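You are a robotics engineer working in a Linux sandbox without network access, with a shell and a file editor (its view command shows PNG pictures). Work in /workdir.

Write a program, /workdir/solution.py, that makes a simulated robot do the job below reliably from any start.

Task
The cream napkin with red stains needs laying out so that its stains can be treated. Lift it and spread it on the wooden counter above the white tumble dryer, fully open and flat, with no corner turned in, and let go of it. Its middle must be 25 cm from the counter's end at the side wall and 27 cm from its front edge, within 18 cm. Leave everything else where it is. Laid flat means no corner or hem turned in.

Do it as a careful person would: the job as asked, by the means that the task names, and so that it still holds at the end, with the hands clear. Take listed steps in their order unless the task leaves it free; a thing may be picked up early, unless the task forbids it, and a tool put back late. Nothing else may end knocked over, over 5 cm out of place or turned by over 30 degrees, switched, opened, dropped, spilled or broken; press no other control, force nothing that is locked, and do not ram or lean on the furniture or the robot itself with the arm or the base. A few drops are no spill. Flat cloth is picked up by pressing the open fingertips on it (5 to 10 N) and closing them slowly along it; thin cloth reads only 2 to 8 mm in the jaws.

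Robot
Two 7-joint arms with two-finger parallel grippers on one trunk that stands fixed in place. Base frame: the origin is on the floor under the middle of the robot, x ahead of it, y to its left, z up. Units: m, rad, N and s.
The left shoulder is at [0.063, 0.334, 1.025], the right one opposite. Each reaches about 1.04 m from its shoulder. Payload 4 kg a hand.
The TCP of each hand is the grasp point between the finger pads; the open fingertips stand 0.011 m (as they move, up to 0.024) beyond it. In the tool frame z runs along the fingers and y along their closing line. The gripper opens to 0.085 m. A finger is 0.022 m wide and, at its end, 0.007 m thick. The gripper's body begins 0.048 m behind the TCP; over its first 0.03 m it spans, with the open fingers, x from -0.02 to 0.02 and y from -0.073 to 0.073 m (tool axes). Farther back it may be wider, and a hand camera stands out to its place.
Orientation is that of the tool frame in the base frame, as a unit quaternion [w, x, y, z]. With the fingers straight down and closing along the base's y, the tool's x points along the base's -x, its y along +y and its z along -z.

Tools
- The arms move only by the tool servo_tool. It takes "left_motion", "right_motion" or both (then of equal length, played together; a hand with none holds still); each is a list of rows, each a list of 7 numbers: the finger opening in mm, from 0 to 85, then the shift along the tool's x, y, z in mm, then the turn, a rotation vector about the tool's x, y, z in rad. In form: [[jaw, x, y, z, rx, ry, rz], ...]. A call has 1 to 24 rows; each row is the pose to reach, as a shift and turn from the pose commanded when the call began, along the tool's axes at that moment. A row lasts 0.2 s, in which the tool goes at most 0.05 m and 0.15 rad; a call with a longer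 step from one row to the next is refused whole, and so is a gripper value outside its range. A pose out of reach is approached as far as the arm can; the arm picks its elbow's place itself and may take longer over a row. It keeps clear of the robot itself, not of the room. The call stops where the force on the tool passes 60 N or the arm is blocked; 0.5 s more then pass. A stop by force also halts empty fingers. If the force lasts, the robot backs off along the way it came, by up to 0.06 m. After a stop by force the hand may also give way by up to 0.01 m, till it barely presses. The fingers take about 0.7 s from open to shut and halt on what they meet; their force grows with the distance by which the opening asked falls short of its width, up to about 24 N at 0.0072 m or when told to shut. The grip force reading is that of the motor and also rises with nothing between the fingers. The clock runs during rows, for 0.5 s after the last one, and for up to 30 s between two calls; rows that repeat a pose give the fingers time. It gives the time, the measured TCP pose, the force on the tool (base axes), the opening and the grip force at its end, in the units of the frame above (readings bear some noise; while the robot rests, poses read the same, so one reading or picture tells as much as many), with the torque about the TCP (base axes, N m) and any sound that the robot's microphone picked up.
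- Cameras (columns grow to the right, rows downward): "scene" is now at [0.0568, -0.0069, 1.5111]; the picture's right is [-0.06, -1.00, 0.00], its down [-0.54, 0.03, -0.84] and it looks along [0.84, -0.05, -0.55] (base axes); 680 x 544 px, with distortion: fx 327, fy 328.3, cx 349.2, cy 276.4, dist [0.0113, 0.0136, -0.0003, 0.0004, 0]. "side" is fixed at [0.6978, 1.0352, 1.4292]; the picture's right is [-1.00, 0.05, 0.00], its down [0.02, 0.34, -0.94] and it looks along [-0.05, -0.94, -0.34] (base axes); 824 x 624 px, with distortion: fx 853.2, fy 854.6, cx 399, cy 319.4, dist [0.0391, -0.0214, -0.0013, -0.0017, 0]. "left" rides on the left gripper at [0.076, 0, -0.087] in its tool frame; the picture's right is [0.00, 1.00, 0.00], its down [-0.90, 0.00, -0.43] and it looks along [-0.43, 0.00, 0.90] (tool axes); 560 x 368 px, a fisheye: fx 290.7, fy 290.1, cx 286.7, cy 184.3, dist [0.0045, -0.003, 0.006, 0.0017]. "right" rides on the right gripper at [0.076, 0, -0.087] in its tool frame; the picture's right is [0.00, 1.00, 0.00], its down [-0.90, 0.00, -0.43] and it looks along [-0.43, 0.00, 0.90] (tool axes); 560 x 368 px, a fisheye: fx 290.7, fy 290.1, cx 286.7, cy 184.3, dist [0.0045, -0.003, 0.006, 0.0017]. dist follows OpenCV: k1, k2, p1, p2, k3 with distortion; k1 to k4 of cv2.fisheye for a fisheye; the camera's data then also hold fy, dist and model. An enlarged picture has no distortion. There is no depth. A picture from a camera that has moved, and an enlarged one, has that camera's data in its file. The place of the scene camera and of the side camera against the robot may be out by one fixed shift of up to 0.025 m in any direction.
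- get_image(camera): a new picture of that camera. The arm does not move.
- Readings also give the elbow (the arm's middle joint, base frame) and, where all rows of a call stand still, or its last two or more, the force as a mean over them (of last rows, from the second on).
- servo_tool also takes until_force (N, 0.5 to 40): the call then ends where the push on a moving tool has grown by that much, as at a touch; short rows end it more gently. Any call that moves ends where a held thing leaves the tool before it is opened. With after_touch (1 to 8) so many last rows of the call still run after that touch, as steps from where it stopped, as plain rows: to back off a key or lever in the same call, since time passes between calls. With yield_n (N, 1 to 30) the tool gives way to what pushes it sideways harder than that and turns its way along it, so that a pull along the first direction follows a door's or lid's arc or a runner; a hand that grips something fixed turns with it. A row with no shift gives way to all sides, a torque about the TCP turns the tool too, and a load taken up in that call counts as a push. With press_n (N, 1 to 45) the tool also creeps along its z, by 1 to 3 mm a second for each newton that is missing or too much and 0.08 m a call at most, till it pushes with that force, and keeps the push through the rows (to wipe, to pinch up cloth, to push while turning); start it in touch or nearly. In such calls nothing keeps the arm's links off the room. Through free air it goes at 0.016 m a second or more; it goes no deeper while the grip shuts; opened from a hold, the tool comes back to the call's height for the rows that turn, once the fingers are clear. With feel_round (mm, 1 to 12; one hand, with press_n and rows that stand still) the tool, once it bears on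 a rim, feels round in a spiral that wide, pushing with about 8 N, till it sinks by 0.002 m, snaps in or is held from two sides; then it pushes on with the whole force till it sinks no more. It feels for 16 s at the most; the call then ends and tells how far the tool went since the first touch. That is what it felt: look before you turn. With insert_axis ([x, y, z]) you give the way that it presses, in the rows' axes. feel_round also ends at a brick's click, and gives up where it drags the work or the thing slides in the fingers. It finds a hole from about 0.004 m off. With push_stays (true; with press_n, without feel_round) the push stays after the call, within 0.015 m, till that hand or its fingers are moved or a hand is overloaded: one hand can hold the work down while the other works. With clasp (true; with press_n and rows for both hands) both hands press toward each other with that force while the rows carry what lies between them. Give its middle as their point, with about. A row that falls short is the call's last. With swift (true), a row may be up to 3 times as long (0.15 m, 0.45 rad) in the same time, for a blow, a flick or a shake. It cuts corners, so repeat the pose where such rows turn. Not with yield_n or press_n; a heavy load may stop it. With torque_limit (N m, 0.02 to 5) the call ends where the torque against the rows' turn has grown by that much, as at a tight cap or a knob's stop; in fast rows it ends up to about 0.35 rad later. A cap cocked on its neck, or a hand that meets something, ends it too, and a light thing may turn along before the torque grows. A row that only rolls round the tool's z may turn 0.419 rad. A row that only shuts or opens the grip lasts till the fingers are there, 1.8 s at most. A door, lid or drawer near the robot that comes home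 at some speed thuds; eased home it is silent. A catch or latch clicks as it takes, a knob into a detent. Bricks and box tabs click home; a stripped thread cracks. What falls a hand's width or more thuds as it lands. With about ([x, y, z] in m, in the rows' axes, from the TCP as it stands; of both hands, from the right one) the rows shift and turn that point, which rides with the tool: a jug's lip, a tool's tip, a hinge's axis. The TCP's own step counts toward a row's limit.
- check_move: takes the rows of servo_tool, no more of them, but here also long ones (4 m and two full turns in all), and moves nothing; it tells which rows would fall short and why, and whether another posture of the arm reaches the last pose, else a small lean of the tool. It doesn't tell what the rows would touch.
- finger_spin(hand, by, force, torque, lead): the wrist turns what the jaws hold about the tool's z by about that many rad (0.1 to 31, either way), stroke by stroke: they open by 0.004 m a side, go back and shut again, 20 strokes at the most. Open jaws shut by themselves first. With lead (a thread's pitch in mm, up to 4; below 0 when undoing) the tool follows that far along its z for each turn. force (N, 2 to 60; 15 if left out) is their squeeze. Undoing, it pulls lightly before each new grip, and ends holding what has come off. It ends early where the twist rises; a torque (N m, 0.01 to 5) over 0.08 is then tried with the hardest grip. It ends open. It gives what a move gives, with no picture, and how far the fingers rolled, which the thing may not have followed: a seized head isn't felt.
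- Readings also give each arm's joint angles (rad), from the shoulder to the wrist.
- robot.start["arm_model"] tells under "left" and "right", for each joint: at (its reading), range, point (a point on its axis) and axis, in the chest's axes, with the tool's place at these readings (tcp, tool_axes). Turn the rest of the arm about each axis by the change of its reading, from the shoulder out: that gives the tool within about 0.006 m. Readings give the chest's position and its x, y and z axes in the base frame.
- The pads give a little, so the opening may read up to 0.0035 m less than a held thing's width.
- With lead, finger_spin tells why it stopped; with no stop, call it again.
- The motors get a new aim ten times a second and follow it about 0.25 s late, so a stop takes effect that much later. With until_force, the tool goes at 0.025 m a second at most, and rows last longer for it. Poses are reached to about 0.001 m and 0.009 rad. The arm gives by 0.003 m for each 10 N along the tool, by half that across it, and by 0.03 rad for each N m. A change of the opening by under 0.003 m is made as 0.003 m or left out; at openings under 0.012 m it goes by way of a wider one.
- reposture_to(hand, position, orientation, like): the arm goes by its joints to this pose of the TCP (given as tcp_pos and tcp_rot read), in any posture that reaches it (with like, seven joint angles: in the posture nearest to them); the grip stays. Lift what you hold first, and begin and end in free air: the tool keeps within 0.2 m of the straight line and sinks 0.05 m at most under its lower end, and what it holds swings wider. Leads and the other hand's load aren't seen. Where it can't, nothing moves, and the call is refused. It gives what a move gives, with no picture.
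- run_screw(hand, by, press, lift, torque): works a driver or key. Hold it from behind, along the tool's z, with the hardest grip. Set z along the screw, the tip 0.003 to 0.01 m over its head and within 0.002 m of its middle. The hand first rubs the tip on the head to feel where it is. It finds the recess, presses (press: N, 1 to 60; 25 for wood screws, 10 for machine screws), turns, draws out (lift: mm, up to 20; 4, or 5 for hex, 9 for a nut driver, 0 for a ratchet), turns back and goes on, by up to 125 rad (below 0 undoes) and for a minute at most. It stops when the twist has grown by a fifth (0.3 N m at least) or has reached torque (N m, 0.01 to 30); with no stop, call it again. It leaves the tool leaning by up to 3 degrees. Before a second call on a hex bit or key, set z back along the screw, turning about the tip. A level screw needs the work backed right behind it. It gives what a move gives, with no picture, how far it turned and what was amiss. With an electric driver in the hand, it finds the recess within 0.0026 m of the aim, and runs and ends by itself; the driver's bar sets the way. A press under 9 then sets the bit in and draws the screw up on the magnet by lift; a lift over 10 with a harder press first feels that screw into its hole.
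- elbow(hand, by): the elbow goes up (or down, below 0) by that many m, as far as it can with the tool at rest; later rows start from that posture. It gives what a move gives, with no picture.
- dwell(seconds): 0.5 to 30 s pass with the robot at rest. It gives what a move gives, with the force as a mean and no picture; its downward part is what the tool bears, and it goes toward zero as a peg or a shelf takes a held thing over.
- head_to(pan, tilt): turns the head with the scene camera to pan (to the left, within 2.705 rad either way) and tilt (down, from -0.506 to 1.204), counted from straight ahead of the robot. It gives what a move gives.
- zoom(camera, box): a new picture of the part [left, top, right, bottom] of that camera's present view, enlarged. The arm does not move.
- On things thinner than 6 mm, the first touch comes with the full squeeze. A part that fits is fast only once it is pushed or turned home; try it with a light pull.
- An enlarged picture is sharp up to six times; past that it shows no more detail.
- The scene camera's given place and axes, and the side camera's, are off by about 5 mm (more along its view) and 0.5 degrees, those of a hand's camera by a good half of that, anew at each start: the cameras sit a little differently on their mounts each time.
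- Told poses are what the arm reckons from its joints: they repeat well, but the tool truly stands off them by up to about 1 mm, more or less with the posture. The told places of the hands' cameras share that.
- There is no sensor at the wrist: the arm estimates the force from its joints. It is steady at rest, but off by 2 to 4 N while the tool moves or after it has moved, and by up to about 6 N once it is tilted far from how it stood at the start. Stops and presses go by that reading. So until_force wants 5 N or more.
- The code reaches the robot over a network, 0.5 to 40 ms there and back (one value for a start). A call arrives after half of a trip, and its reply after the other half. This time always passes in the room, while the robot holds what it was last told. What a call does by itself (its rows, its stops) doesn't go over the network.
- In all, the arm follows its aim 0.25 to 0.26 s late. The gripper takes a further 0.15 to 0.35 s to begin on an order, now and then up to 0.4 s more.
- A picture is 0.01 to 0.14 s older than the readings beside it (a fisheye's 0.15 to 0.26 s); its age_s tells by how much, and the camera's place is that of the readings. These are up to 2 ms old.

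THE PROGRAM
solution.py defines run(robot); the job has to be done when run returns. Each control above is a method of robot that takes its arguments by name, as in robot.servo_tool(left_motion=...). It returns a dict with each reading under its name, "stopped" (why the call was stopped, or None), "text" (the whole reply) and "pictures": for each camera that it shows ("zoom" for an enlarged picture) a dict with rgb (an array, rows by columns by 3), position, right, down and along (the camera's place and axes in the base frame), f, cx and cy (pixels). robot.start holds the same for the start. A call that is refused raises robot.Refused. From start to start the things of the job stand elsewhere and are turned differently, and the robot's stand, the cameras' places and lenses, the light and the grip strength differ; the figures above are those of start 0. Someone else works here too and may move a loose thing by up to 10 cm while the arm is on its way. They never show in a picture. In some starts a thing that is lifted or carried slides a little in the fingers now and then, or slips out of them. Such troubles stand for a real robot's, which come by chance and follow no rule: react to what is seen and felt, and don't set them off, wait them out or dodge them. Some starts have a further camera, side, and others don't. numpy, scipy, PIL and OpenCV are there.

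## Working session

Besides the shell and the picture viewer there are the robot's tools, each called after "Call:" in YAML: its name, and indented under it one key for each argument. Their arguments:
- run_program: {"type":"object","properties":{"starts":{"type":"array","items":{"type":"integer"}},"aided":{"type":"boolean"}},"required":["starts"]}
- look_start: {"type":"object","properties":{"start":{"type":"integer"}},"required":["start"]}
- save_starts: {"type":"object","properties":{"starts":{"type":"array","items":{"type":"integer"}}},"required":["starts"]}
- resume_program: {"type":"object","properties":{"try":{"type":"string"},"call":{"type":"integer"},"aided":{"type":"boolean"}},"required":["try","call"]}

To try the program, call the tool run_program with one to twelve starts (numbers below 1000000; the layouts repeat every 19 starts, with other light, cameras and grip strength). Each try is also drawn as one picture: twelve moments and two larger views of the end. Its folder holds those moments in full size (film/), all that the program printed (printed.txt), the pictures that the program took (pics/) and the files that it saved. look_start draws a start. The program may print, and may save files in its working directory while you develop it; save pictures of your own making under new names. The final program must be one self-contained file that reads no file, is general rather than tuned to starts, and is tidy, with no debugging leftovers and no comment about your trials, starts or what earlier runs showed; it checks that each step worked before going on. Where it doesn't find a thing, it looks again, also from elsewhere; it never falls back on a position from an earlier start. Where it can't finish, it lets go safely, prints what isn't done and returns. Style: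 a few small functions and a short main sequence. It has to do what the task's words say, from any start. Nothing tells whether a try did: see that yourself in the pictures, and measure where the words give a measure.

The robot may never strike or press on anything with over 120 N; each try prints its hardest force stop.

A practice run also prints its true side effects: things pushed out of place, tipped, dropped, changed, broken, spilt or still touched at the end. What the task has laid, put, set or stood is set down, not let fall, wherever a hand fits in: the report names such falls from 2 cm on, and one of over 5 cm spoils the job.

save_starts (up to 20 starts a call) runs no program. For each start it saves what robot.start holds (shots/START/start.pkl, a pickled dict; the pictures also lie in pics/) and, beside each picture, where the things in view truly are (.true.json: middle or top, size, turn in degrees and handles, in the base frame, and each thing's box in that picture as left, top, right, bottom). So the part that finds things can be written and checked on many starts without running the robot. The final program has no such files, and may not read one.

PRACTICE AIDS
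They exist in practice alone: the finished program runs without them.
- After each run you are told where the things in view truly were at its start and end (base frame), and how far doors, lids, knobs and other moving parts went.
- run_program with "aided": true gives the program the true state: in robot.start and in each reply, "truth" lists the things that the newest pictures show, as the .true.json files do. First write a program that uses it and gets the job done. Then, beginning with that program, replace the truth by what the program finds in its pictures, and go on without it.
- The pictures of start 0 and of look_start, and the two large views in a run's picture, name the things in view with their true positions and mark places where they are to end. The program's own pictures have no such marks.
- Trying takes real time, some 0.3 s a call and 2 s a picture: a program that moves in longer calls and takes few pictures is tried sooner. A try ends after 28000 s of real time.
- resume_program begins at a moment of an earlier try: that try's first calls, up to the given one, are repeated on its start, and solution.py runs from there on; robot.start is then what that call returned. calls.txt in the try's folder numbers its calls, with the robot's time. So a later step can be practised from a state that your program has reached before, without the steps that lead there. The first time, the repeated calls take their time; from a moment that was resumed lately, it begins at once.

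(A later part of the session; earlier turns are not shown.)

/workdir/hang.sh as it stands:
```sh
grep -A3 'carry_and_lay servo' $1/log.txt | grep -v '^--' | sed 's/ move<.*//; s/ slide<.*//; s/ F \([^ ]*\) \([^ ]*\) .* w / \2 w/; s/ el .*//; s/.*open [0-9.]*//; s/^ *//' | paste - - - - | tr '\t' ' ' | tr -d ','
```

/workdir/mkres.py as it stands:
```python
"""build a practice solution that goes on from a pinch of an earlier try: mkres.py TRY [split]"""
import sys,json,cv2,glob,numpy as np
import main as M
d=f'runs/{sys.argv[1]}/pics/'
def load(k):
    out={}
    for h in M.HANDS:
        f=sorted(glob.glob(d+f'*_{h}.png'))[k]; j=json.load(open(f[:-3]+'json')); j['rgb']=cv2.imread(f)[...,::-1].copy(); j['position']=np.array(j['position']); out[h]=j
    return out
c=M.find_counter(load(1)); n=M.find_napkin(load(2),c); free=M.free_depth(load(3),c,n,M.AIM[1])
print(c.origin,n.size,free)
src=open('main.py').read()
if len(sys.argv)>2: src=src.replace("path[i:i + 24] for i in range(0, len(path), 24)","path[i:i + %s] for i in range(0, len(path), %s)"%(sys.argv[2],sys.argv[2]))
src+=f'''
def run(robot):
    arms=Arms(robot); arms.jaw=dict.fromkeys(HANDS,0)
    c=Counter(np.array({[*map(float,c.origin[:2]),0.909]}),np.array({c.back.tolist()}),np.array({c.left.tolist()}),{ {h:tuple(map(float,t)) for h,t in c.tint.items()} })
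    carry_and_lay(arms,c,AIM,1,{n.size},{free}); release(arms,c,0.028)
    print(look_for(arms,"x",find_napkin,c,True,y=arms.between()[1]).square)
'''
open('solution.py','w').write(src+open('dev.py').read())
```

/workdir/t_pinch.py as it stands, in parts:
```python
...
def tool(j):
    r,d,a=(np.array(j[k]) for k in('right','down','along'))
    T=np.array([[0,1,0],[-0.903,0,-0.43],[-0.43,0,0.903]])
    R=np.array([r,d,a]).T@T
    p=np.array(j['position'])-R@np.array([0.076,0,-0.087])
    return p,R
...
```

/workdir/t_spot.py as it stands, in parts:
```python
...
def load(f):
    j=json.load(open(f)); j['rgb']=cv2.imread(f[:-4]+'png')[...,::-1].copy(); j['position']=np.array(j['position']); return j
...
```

Call:
run_program:
  starts: [50010,51011,52012,53013,54014,55015,56016,57017,58018]

```text
start 50010: the program ran to its end; ended at 86 s after 34 calls; force stops 0; side effects: none; picture: runs/034_start50010/film.png
truly, at the start (base frame, m): stained napkin middle [0.749, 0.239, 0.91], its own corners [[0.885, 0.414, 0.911], [0.585, 0.376, 0.911], [0.617, 0.074, 0.911], [0.918, 0.112, 0.911]], 100% lying open; folding space top [0.797, -0.33, 0.91], turned -90.0 degrees; utility light switch middle [0.195, -0.565, 1.15], turned to 20.0 degrees (shut 0.0, open 20.0); tumble dryer water tank middle [0.626, -0.051, 0.768], slid to 0.0 (shut 0.0, open 0.2)
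truly, at the end (base frame, m): stained napkin middle [0.712, -0.227, 0.911], its own corners [[0.877, -0.079, 0.911], [0.576, -0.066, 0.911], [0.556, -0.359, 0.911], [0.855, -0.382, 0.911]], 100% lying open; folding space top [0.797, -0.33, 0.91], turned -90.0 degrees; utility light switch middle [0.195, -0.565, 1.15], turned to 20.0 degrees (shut 0.0, open 20.0)
truly, parts that move: utility light switch turns from 0 (shut) to 20 (open) degrees: 20 at the start, 20 to 20 on the way, 20 at the end; tumble dryer water tank slides from 0 (shut) to 200 (open) mm: 0 at the start, 0 to 0 on the way, 0 at the end; iron heat dial turns from 0 (shut) to 270 (open) degrees: 0 at the start, 0 to 0 on the way, 0 at the end; tumble dryer program dial turns from 0 (shut) to 315 (open) degrees: -0 at the start, -0 to -0 on the way, -0 at the end; laundry cupboard right door turns from 0 (shut) to 100 (open) degrees: 0 at the start, 0 to 0 on the way, 0 at the end; iron socket switch turns from 0 (shut) to 20 (open) degrees: 20 at the start, 20 to 20 on the way, 20 at the end; tumble dryer power button slides from 0 (shut) to 2 (open) mm: -0 at the start, -0 to -0 on the way, -0 at the end; tumble dryer start button slides from 0 (shut) to 2 (open) mm: -0 at the start, -0 to -0 on the way, -0 at the end
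The napkin lies flat, its middle 12 cm from the place asked.

start 51011: the program ran to its end; ended at 81 s after 34 calls; force stops 0; side effects: none; picture: runs/034_start51011/film.png
truly, at the start (base frame, m): stained napkin middle [0.735, 0.233, 0.91], its own corners [[0.872, 0.408, 0.911], [0.572, 0.372, 0.911], [0.602, 0.069, 0.911], [0.903, 0.105, 0.911]], 100% lying open; folding space top [0.778, -0.336, 0.91], turned -91.0 degrees; utility light switch middle [0.175, -0.566, 1.15], turned to 20.0 degrees (shut 0.0, open 20.0)
truly, at the end (base frame, m): stained napkin middle [0.705, -0.227, 0.911], its own corners [[0.859, -0.07, 0.911], [0.564, -0.073, 0.913], [0.556, -0.373, 0.914], [0.856, -0.374, 0.911]], 100% lying open; folding space top [0.778, -0.336, 0.91], turned -91.0 degrees; utility light switch middle [0.175, -0.566, 1.15], turned to 20.0 degrees (shut 0.0, open 20.0)
truly, parts that move: utility light switch turns from 0 (shut) to 20 (open) degrees: 20 at the start, 20 to 20 on the way, 20 at the end; iron heat dial turns from 0 (shut) to 270 (open) degrees: 0 at the start, 0 to 0 on the way, 0 at the end; tumble dryer water tank slides from 0 (shut) to 200 (open) mm: 0 at the start, 0 to 0 on the way, 0 at the end; tumble dryer program dial turns from 0 (shut) to 315 (open) degrees: -0 at the start, -0 to -0 on the way, -0 at the end; laundry cupboard right door turns from 0 (shut) to 100 (open) degrees: 0 at the start, 0 to 0 on the way, 0 at the end; tumble dryer power button slides from 0 (shut) to 2 (open) mm: -0 at the start, -0 to -0 on the way, -0 at the end; tumble dryer start button slides from 0 (shut) to 2 (open) mm: -0 at the start, -0 to -0 on the way, -0 at the end
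The napkin lies flat, its middle 13 cm from the place asked.

start 52012: the program ran to its end; ended at 82 s after 34 calls; force stops 0; side effects: none; picture: runs/034_start52012/film.png
truly, at the start (base frame, m): stained napkin middle [0.716, 0.315, 0.91], its own corners [[0.847, 0.494, 0.911], [0.548, 0.446, 0.911], [0.59, 0.145, 0.911], [0.889, 0.193, 0.911]], 100% lying open; folding space top [0.783, -0.253, 0.91], turned -88.0 degrees; utility light switch middle [0.19, -0.507, 1.15], turned to 20.0 degrees (shut 0.0, open 20.0); tumble dryer program dial middle [0.526, -0.165, 0.776], turned to -0.0 degrees (shut 0.0, open 315.0)
truly, at the end (base frame, m): stained napkin middle [0.7, -0.17, 0.911], its own corners [[0.847, -0.005, 0.911], [0.552, -0.022, 0.912], [0.559, -0.318, 0.914], [0.858, -0.309, 0.911]], 100% lying open; folding space top [0.783, -0.253, 0.91], turned -88.0 degrees; utility light switch middle [0.19, -0.507, 1.15], turned to 20.0 degrees (shut 0.0, open 20.0)
truly, parts that move: utility light switch turns from 0 (shut) to 20 (open) degrees: 20 at the start, 20 to 20 on the way, 20 at the end; tumble dryer program dial turns from 0 (shut) to 315 (open) degrees: -0 at the start, -0 to -0 on the way, -0 at the end; iron heat dial turns from 0 (shut) to 270 (open) degrees: 0 at the start, 0 to 0 on the way, 0 at the end; tumble dryer water tank slides from 0 (shut) to 200 (open) mm: 0 at the start, 0 to 0 on the way, 0 at the end; laundry cupboard right door turns from 0 (shut) to 100 (open) degrees: 0 at the start, 0 to 0 on the way, 0 at the end; tumble dryer power button slides from 0 (shut) to 2 (open) mm: -0 at the start, -0 to -0 on the way, -0 at the end; tumble dryer start button slides from 0 (shut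) to 2 (open) mm: -0 at the start, -0 to -0 on the way, -0 at the end
The napkin lies flat, its middle 11 cm from the place asked.

start 53013: the program ran to its end; ended at 85 s after 34 calls; force stops 0; side effects: none; picture: runs/034_start53013/film.png
truly, at the start (base frame, m): stained napkin middle [0.682, 0.324, 0.91], its own corners [[0.797, 0.514, 0.911], [0.503, 0.44, 0.911], [0.572, 0.144, 0.911], [0.865, 0.218, 0.911]], 100% lying open; folding space top [0.798, -0.235, 0.91], turned -83.0 degrees
truly, at the end (base frame, m): stained napkin middle [0.705, -0.149, 0.911], its own corners [[0.84, 0.026, 0.911], [0.542, -0.016, 0.911], [0.574, -0.312, 0.913], [0.874, -0.276, 0.911]], 100% lying open; folding space top [0.798, -0.235, 0.91], turned -83.0 degrees
truly, parts that move: iron heat dial turns from 0 (shut) to 270 (open) degrees: 0 at the start, 0 to 0 on the way, 0 at the end; tumble dryer water tank slides from 0 (shut) to 200 (open) mm: 0 at the start, 0 to 0 on the way, 0 at the end; tumble dryer program dial turns from 0 (shut) to 315 (open) degrees: -0 at the start, -0 to -0 on the way, -0 at the end; laundry cupboard right door turns from 0 (shut) to 100 (open) degrees: 0 at the start, 0 to 0 on the way, 0 at the end; tumble dryer power button slides from 0 (shut) to 2 (open) mm: -0 at the start, -0 to -0 on the way, -0 at the end; tumble dryer start button slides from 0 (shut) to 2 (open) mm: -0 at the start, -0 to -0 on the way, -0 at the end
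The napkin lies flat, its middle 12 cm from the place asked.

start 54014: the program ran to its end; ended at 83 s after 34 calls; force stops 0; side effects: none; picture: runs/034_start54014/film.png
truly, at the start (base frame, m): stained napkin middle [0.747, 0.24, 0.91], its own corners [[0.891, 0.409, 0.911], [0.59, 0.385, 0.911], [0.609, 0.081, 0.911], [0.91, 0.106, 0.911]], 100% lying open; folding space top [0.77, -0.33, 0.91], turned -93.0 degrees; tumble dryer water tank middle [0.612, -0.044, 0.768], slid to 0.0 (shut 0.0, open 0.2)
truly, at the end (base frame, m): stained napkin middle [0.693, -0.226, 0.911], its own corners [[0.862, -0.083, 0.911], [0.561, -0.062, 0.911], [0.533, -0.357, 0.912], [0.831, -0.385, 0.912]], 100% lying open; folding space top [0.77, -0.33, 0.91], turned -93.0 degrees
truly, parts that move: tumble dryer water tank slides from 0 (shut) to 200 (open) mm: 0 at the start, 0 to 0 on the way, 0 at the end; iron heat dial turns from 0 (shut) to 270 (open) degrees: 0 at the start, 0 to 0 on the way, 0 at the end; tumble dryer program dial turns from 0 (shut) to 315 (open) degrees: -0 at the start, -0 to -0 on the way, -0 at the end; laundry cupboard right door turns from 0 (shut) to 100 (open) degrees: 0 at the start, 0 to 0 on the way, 0 at the end; iron socket switch turns from 0 (shut) to 20 (open) degrees: 20 at the start, 20 to 20 on the way, 20 at the end; tumble dryer power button slides from 0 (shut) to 2 (open) mm: -0 at the start, -0 to -0 on the way, -0 at the end; tumble dryer start button slides from 0 (shut) to 2 (open) mm: -0 at the start, -0 to -0 on the way, -0 at the end
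The napkin lies flat, its middle 12 cm from the place asked.

start 55015: the program ran to its end; ended at 81 s after 34 calls; force stops 0; side effects: none; picture: runs/034_start55015/film.png
truly, at the start (base frame, m): stained napkin middle [0.752, 0.231, 0.91], its own corners [[0.896, 0.399, 0.911], [0.595, 0.376, 0.911], [0.612, 0.072, 0.911], [0.914, 0.096, 0.911]], 100% lying open; folding space top [0.772, -0.34, 0.91], turned -93.0 degrees; utility light switch middle [0.16, -0.545, 1.15], turned to 20.0 degrees (shut 0.0, open 20.0); tumble dryer program dial middle [0.523, -0.232, 0.776], turned to -0.0 degrees (shut 0.0, open 315.0); tumble dryer power button middle [0.522, -0.387, 0.76], slid to -0.0 (shut 0.0, open 0.002); tumble dryer start button middle [0.517, -0.492, 0.76], slid to -0.0 (shut 0.0, open 0.002)
truly, at the end (base frame, m): stained napkin middle [0.694, -0.243, 0.911], its own corners [[0.86, -0.097, 0.911], [0.56, -0.079, 0.914], [0.535, -0.376, 0.912], [0.835, -0.4, 0.912]], 100% lying open; folding space top [0.772, -0.34, 0.91], turned -93.0 degrees; utility light switch middle [0.16, -0.545, 1.15], turned to 20.0 degrees (shut 0.0, open 20.0)
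truly, parts that move: utility light switch turns from 0 (shut) to 20 (open) degrees: 20 at the start, 20 to 20 on the way, 20 at the end; tumble dryer program dial turns from 0 (shut) to 315 (open) degrees: -0 at the start, -0 to -0 on the way, -0 at the end; tumble dryer power button slides from 0 (shut) to 2 (open) mm: -0 at the start, -0 to -0 on the way, -0 at the end; tumble dryer start button slides from 0 (shut) to 2 (open) mm: -0 at the start, -0 to -0 on the way, -0 at the end; iron heat dial turns from 0 (shut) to 270 (open) degrees: 0 at the start, 0 to 0 on the way, 0 at the end; tumble dryer water tank slides from 0 (shut) to 200 (open) mm: 0 at the start, 0 to 0 on the way, 0 at the end; laundry cupboard right door turns from 0 (shut) to 100 (open) degrees: 0 at the start, 0 to 0 on the way, 0 at the end
The napkin lies flat, its middle 12 cm from the place asked.

start 56016: the program ran to its end; ended at 275 s after 125 calls; force stops 0; side effects: none; picture: runs/034_start56016/film.png
truly, at the start (base frame, m): stained napkin middle [0.709, 0.317, 0.91], its own corners [[0.834, 0.501, 0.911], [0.537, 0.444, 0.911], [0.589, 0.144, 0.911], [0.886, 0.202, 0.911]], 100% lying open; folding space top [0.794, -0.248, 0.91], turned -87.0 degrees; utility light switch middle [0.209, -0.52, 1.15], turned to 20.0 degrees (shut 0.0, open 20.0); tumble dryer program dial middle [0.535, -0.168, 0.776], turned to -0.0 degrees (shut 0.0, open 315.0)
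truly, at the end (base frame, m): stained napkin middle [0.704, -0.158, 0.912], its own corners [[0.843, 0.012, 0.911], [0.551, -0.021, 0.911], [0.568, -0.314, 0.916], [0.864, -0.286, 0.912]], 97% lying open; folding space top [0.794, -0.248, 0.91], turned -87.0 degrees; utility light switch middle [0.209, -0.52, 1.15], turned to 20.0 degrees (shut 0.0, open 20.0)
truly, parts that move: utility light switch turns from 0 (shut) to 20 (open) degrees: 20 at the start, 20 to 20 on the way, 20 at the end; tumble dryer program dial turns from 0 (shut) to 315 (open) degrees: -0 at the start, -0 to -0 on the way, -0 at the end; iron heat dial turns from 0 (shut) to 270 (open) degrees: 0 at the start, 0 to 0 on the way, 0 at the end; tumble dryer water tank slides from 0 (shut) to 200 (open) mm: 0 at the start, 0 to 0 on the way, 0 at the end; laundry cupboard right door turns from 0 (shut) to 100 (open) degrees: 0 at the start, 0 to 0 on the way, 0 at the end
The napkin lies flat, its middle 12 cm from the place asked.

start 57017: the program ran to its end; ended at 121 s after 51 calls; force stops 0; side effects: none; picture: runs/034_start57017/film.png
truly, at the start (base frame, m): stained napkin middle [0.72, 0.198, 0.91], its own corners [[0.865, 0.367, 0.911], [0.564, 0.344, 0.911], [0.58, 0.04, 0.911], [0.882, 0.063, 0.911]], 100% lying open; folding space top [0.739, -0.372, 0.91], turned -93.0 degrees; utility light switch middle [0.126, -0.576, 1.15], turned to 20.0 degrees (shut 0.0, open 20.0)
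truly, at the end (base frame, m): stained napkin middle [0.667, -0.259, 0.911], its own corners [[0.831, -0.109, 0.911], [0.53, -0.099, 0.913], [0.512, -0.392, 0.914], [0.812, -0.412, 0.911]], 100% lying open; folding space top [0.739, -0.372, 0.91], turned -93.0 degrees; utility light switch middle [0.126, -0.576, 1.15], turned to 20.0 degrees (shut 0.0, open 20.0)
truly, parts that move: utility light switch turns from 0 (shut) to 20 (open) degrees: 20 at the start, 20 to 20 on the way, 20 at the end; iron heat dial turns from 0 (shut) to 270 (open) degrees: 0 at the start, 0 to 0 on the way, 0 at the end; tumble dryer water tank slides from 0 (shut) to 200 (open) mm: 0 at the start, 0 to 0 on the way, 0 at the end; tumble dryer program dial turns from 0 (shut) to 315 (open) degrees: -0 at the start, -0 to -0 on the way, -0 at the end; laundry cupboard right door turns from 0 (shut) to 100 (open) degrees: 0 at the start, 0 to 0 on the way, 0 at the end
The napkin lies flat, its middle 12 cm from the place asked.

start 58018: the program ran to its end; ended at 80 s after 35 calls; force stops 0; side effects: none; picture: runs/034_start58018/film.png
truly, at the start (base frame, m): stained napkin middle [0.701, 0.356, 0.91], its own corners [[0.82, 0.544, 0.911], [0.525, 0.477, 0.911], [0.586, 0.179, 0.911], [0.881, 0.246, 0.911]], 100% lying open; folding space top [0.803, -0.206, 0.91], turned -85.0 degrees; tumble dryer water tank middle [0.607, 0.056, 0.768], slid to 0.0 (shut 0.0, open 0.2)
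truly, at the end (base frame, m): stained napkin middle [0.712, -0.128, 0.911], its own corners [[0.858, 0.039, 0.911], [0.558, 0.013, 0.917], [0.574, -0.283, 0.913], [0.873, -0.265, 0.911]], 100% lying open; folding space top [0.803, -0.206, 0.91], turned -85.0 degrees
truly, parts that move: tumble dryer water tank slides from 0 (shut) to 200 (open) mm: 0 at the start, 0 to 0 on the way, 0 at the end; iron heat dial turns from 0 (shut) to 270 (open) degrees: 0 at the start, 0 to 0 on the way, 0 at the end; tumble dryer program dial turns from 0 (shut) to 315 (open) degrees: -0 at the start, -0 to -0 on the way, -0 at the end; laundry cupboard right door turns from 0 (shut) to 100 (open) degrees: 0 at the start, 0 to 0 on the way, 0 at the end
The napkin lies flat, its middle 11 cm from the place asked.
```

```bash
cd /workdir && python t_pinch.py 033 | cut -f1-3 && cp /tmp/ends.png /tmp/ends33.png && python t_pinch.py 034 | cut -f1-3; python - <<'E'
import glob,json,cv2,numpy as np
from t_pinch import tool
d='runs/034_start56016'
ims=[]
for f in sorted(glob.glob(d+'/pics/*_right.json')):
    p,R=tool(json.load(open(f)))
    im=cv2.imread(f[:-4]+'png')[10:290,40:440].copy(); cv2.putText(im,f.split('/')[-1][:3]+f' z{p[2]:.2f}',(5,20),0,0.6,(0,0,0),2)
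    if p[2]>1.22: ims.append(im)
ims=ims[2:]
while len(ims)%4: ims.append(ims[0]*0)
cv2.imwrite('/tmp/rounds.png',np.vstack([np.hstack(ims[i:i+4]) for i in range(0,len(ims),4)]))
E
awk '{printf "%s:%s:%s ",$1,$2,substr($4,1,3)}' runs/034_start56016/calls.txt
```

```text
40000	l deep 27 in 31	r deep 33 in 31
41001	l deep 28 in 35	r deep 35 in 29
42002	l deep 31 in 39	r deep 36 in 35
43003	l deep 36 in 33	r deep 43 in 32
44004	l deep 29 in 34	r deep 38 in 37
45005	l deep 33 in 39	r deep 41 in 35
46006	l deep 31 in 37	r deep 36 in 34
47007	l deep 34 in 36	r deep 34 in 40
48008	l deep 31 in 33	r deep 29 in 33
49009	l deep 28 in 34	r deep 29 in 31
50010	l deep 27 in 42	r deep 43 in 33
51011	l deep 31 in 35	r deep 32 in 29
52012	l deep 28 in 30	r deep 30 in 31
53013	l deep 37 in 36	r deep 37 in 33
54014	l deep 31 in 44	r deep 43 in 33
55015	l deep 26 in 36	r deep 36 in 36
56016	l deep 32 in 37	r deep 34 in 27
57017	l deep 27 in 33	r deep 32 in 32
58018	l deep 26 in 30	r deep 36 in 29
1:9.9:rep 2:19.6:rep 3:19.6:get 4:19.6:get 5:20.2:get 6:20.2:get 7:20.3:get 8:20.3:get 9:24.7:rep 10:28.4:rep 11:28.4:get 12:28.4:get 13:30.2:ser 14:32.7:ser 15:35.1:ser 16:35.1:get 17:35.1:get 18:36.4:ser 19:46.3:ser 20:47.6:ser 21:51.4:ser 22:56.9:ser 23:60.1:ser 24:65.4:ser 25:68.3:ser 26:69.6:ser 27:73.5:ser 28:76.1:ser 29:77.4:ser 30:79.1:ser 31:82.5:rep 32:85.6:rep 33:85.6:get 34:85.7:get 35:87.8:rep 36:89.5:rep 37:89.5:get 38:89.5:get 39:93.8:rep 40:96.8:rep 41:96.8:get 42:96.8:get 43:98.5:ser 44:100.9:ser 45:103.3:ser 46:103.3:get 47:103.4:get 48:104.7:ser 49:112.2:ser 50:113.5:ser 51:117.0:ser 52:117.7:ser 53:120.9:ser 54:126.3:ser 55:129.2:ser 56:130.6:ser 57:133.7:ser 58:136.2:ser 59:137.5:ser 60:139.2:ser 61:141.8:rep 62:145.4:rep 63:145.4:get 64:145.4:get 65:147.5:rep 66:149.3:rep 67:149.3:get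 68:149.3:get 69:153.1:rep 70:156.8:rep 71:156.8:get 72:156.9:get 73:158.6:ser 74:160.8:ser 75:163.3:ser 76:163.3:get 77:163.3:get 78:164.7:ser 79:175.0:ser 80:176.3:ser 81:179.6:ser 82:182.7:ser 83:185.6:ser 84:190.9:ser 85:193.8:ser 86:195.1:ser 87:199.4:ser 88:201.9:ser 89:203.4:ser 90:205.1:ser 91:208.8:rep 92:213.6:rep 93:213.6:get 94:213.6:get 95:215.3:rep 96:217.1:rep 97:217.1:get 98:217.2:get 99:220.9:rep 100:224.5:rep 101:224.5:get 102:224.5:get 103:226.3:ser 104:228.8:ser 105:231.3:ser 106:231.3:get 107:231.4:get 108:232.7:ser 109:237.6:ser 110:240.1:ser 111:241.6:ser 112:245.0:ser 113:247.9:ser 114:251.0:ser 115:256.4:ser 116:259.3:ser 117:260.6:ser 118:263.3:ser 119:265.8:ser 120:267.1:ser 121:268.8:ser 122:271.7:rep 123:275.1:rep 124:275.1:get 125:275.2:get 
```

View /tmp/rounds.png

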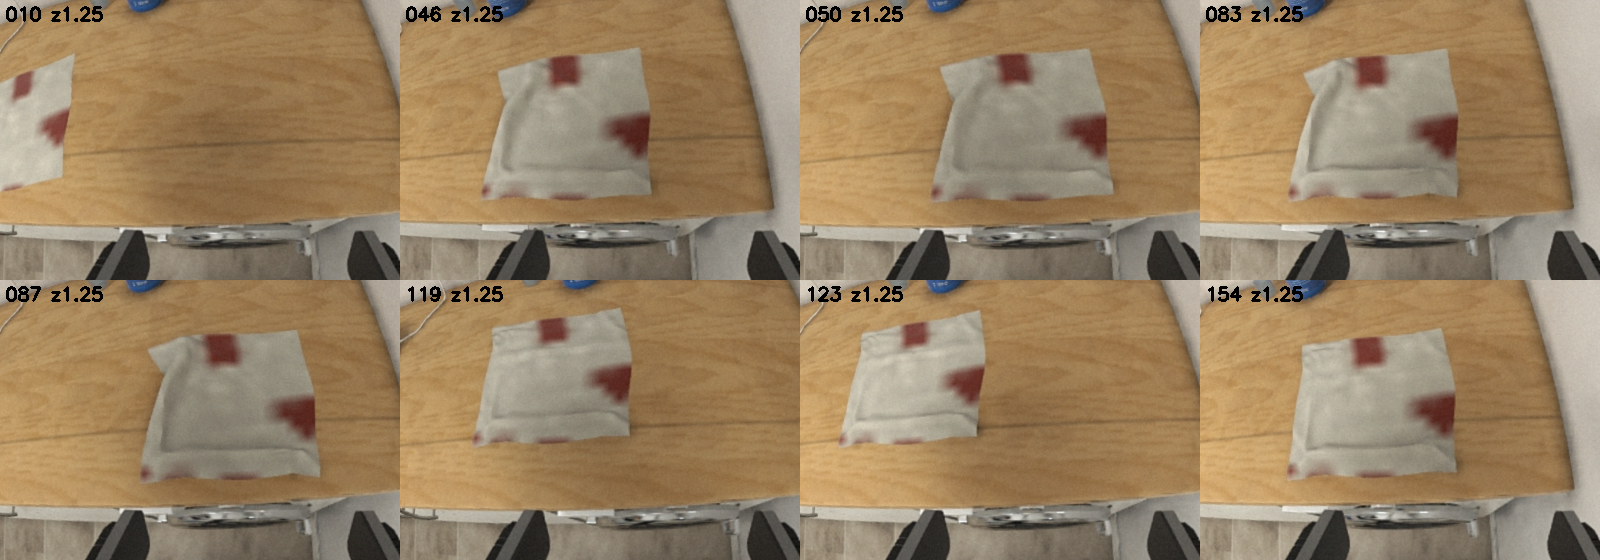

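View /tmp/ends.png

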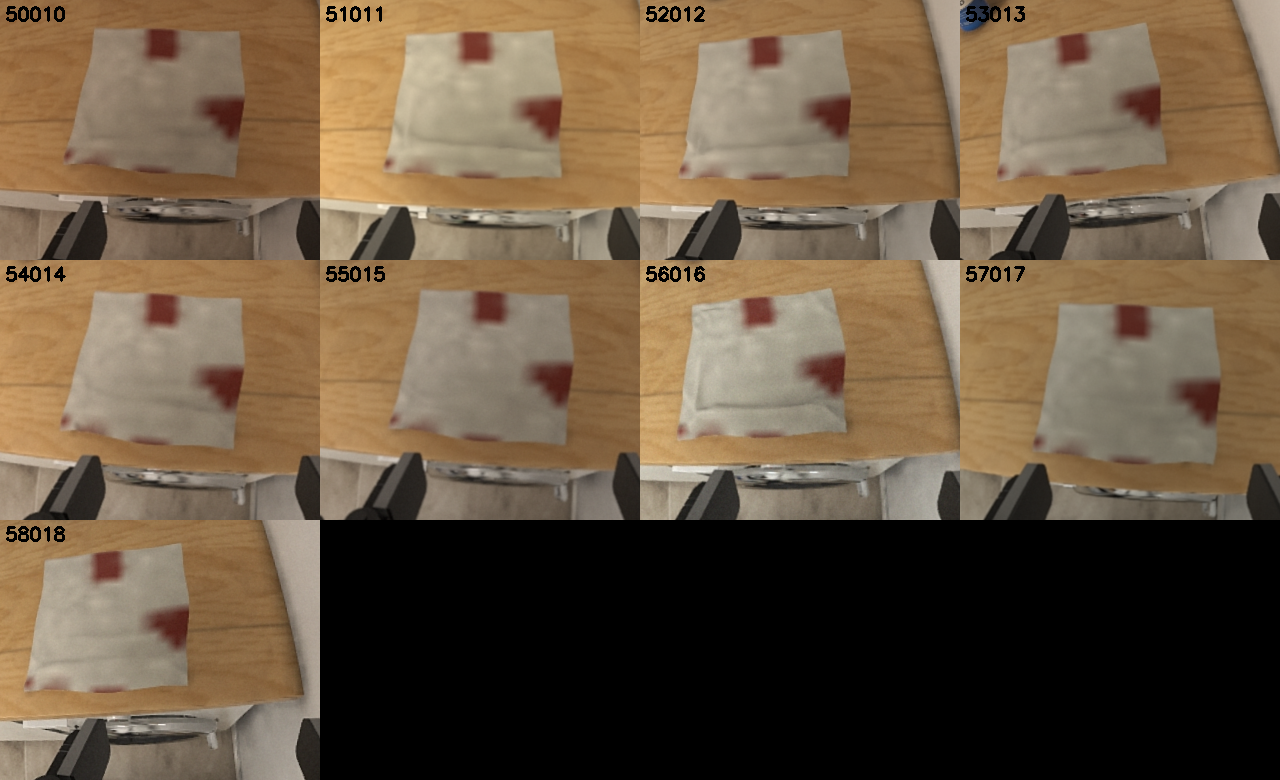

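View /tmp/ends33.png

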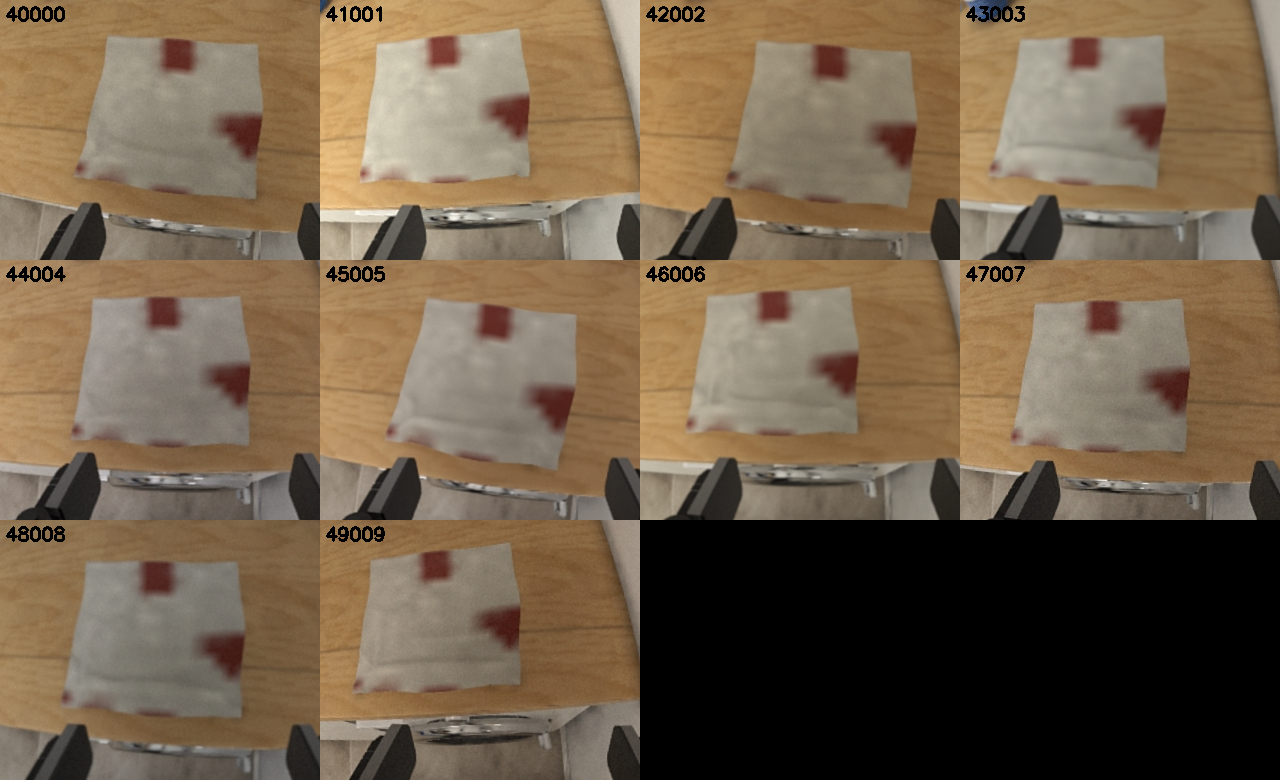

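```bash
cd /workdir && python mkres.py 034_start56016
```

```text
[ 0.5281234 -0.5112276  0.911    ] 0.3008853602287755 0.4989595071681415
```

Call:
resume_program:
  try: "034_start56016"
  call: 20
  aided: true

```text
start 56016: the program ran to its end; ended at 85 s after 14 calls; force stops 0; side effects: none; picture: runs/035_start56016/film.png
truly, at the start (base frame, m): stained napkin middle [0.709, 0.317, 0.91], its own corners [[0.834, 0.501, 0.911], [0.537, 0.444, 0.911], [0.589, 0.144, 0.911], [0.886, 0.202, 0.911]], 100% lying open; folding space top [0.794, -0.248, 0.91], turned -87.0 degrees; utility light switch middle [0.209, -0.52, 1.15], turned to 20.0 degrees (shut 0.0, open 20.0); tumble dryer program dial middle [0.535, -0.168, 0.776], turned to -0.0 degrees (shut 0.0, open 315.0)
truly, at the end (base frame, m): stained napkin middle [0.702, -0.149, 0.911], its own corners [[0.846, 0.019, 0.911], [0.546, -0.01, 0.911], [0.565, -0.307, 0.914], [0.863, -0.284, 0.911]], 100% lying open; folding space top [0.794, -0.248, 0.91], turned -87.0 degrees; utility light switch middle [0.209, -0.52, 1.15], turned to 20.0 degrees (shut 0.0, open 20.0)
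truly, parts that move: utility light switch turns from 0 (shut) to 20 (open) degrees: 20 at the start, 20 to 20 on the way, 20 at the end; tumble dryer program dial turns from 0 (shut) to 315 (open) degrees: -0 at the start, -0 to -0 on the way, -0 at the end; iron heat dial turns from 0 (shut) to 270 (open) degrees: 0 at the start, 0 to 0 on the way, 0 at the end; tumble dryer water tank slides from 0 (shut) to 200 (open) mm: 0 at the start, 0 to 0 on the way, 0 at the end; laundry cupboard right door turns from 0 (shut) to 100 (open) degrees: 0 at the start, 0 to 0 on the way, 0 at the end
0.9528512955177657
```

```bash
cd /workdir && cp main.py solution.py; d=$(ls -d runs/*_start56016 | tail -1); bash hang.sh $d; ls $d/film
```

```text
#1 [51.0] l 0.664 0.424 1.224 -2.7 w0.0019 r 0.674 0.168 1.218 3.0 w0.0019 [[0.73 0.481 0.978] [0.64 0.445 1.194] [0.662 0.161 1.184] [0.711 0.197 0.943]]
#2 [56.4] l 0.685 -0.035 1.220 -2.8 w0.0019 r 0.696 -0.282 1.226 5.1 w0.0019 [[0.77 -0.03 0.973] [0.665 -0.015 1.186] [0.672 -0.283 1.199] [0.704 -0.268 0.942]]
#3 [59.5] l 0.922 -0.018 1.189 -4.7 w0.0019 r 0.932 -0.272 1.193 4.1 w0.0019 [[0.937 0.03 0.96] [0.916 -0.016 1.148] [0.926 -0.269 1.157] [0.977 -0.246 0.927]]
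#4 [64.8] l 0.609 -0.046 0.939 -2.8 w0.0019 r 0.619 -0.285 0.937 2.4 w0.0019 [[0.854 0.023 0.911] [0.577 -0.023 0.926] [0.593 -0.3 0.918] [0.873 -0.28 0.911]]
00_0s.png
01_10s.png
02_20s.png
03_25s.png
04_30s.png
05_36s.png
06_56s.png
07_65s.png
08_73s.png
09_79s.png
10_85s.png
11_85s.png
```

```bash
cd /workdir && cmp solution.py runs/034_start58018/solution.py && cmp solution.py runs/033_start40000/solution.py && echo same as tested; grep -n "open(\|truth\|pickle\|import " solution.py; wc -l solution.py; python -c "import solution"
```

```text
same as tested
2:from collections import namedtuple
4:import cv2
5:import numpy as np
6:from scipy.spatial.transform import Rotation
467 solution.py
```

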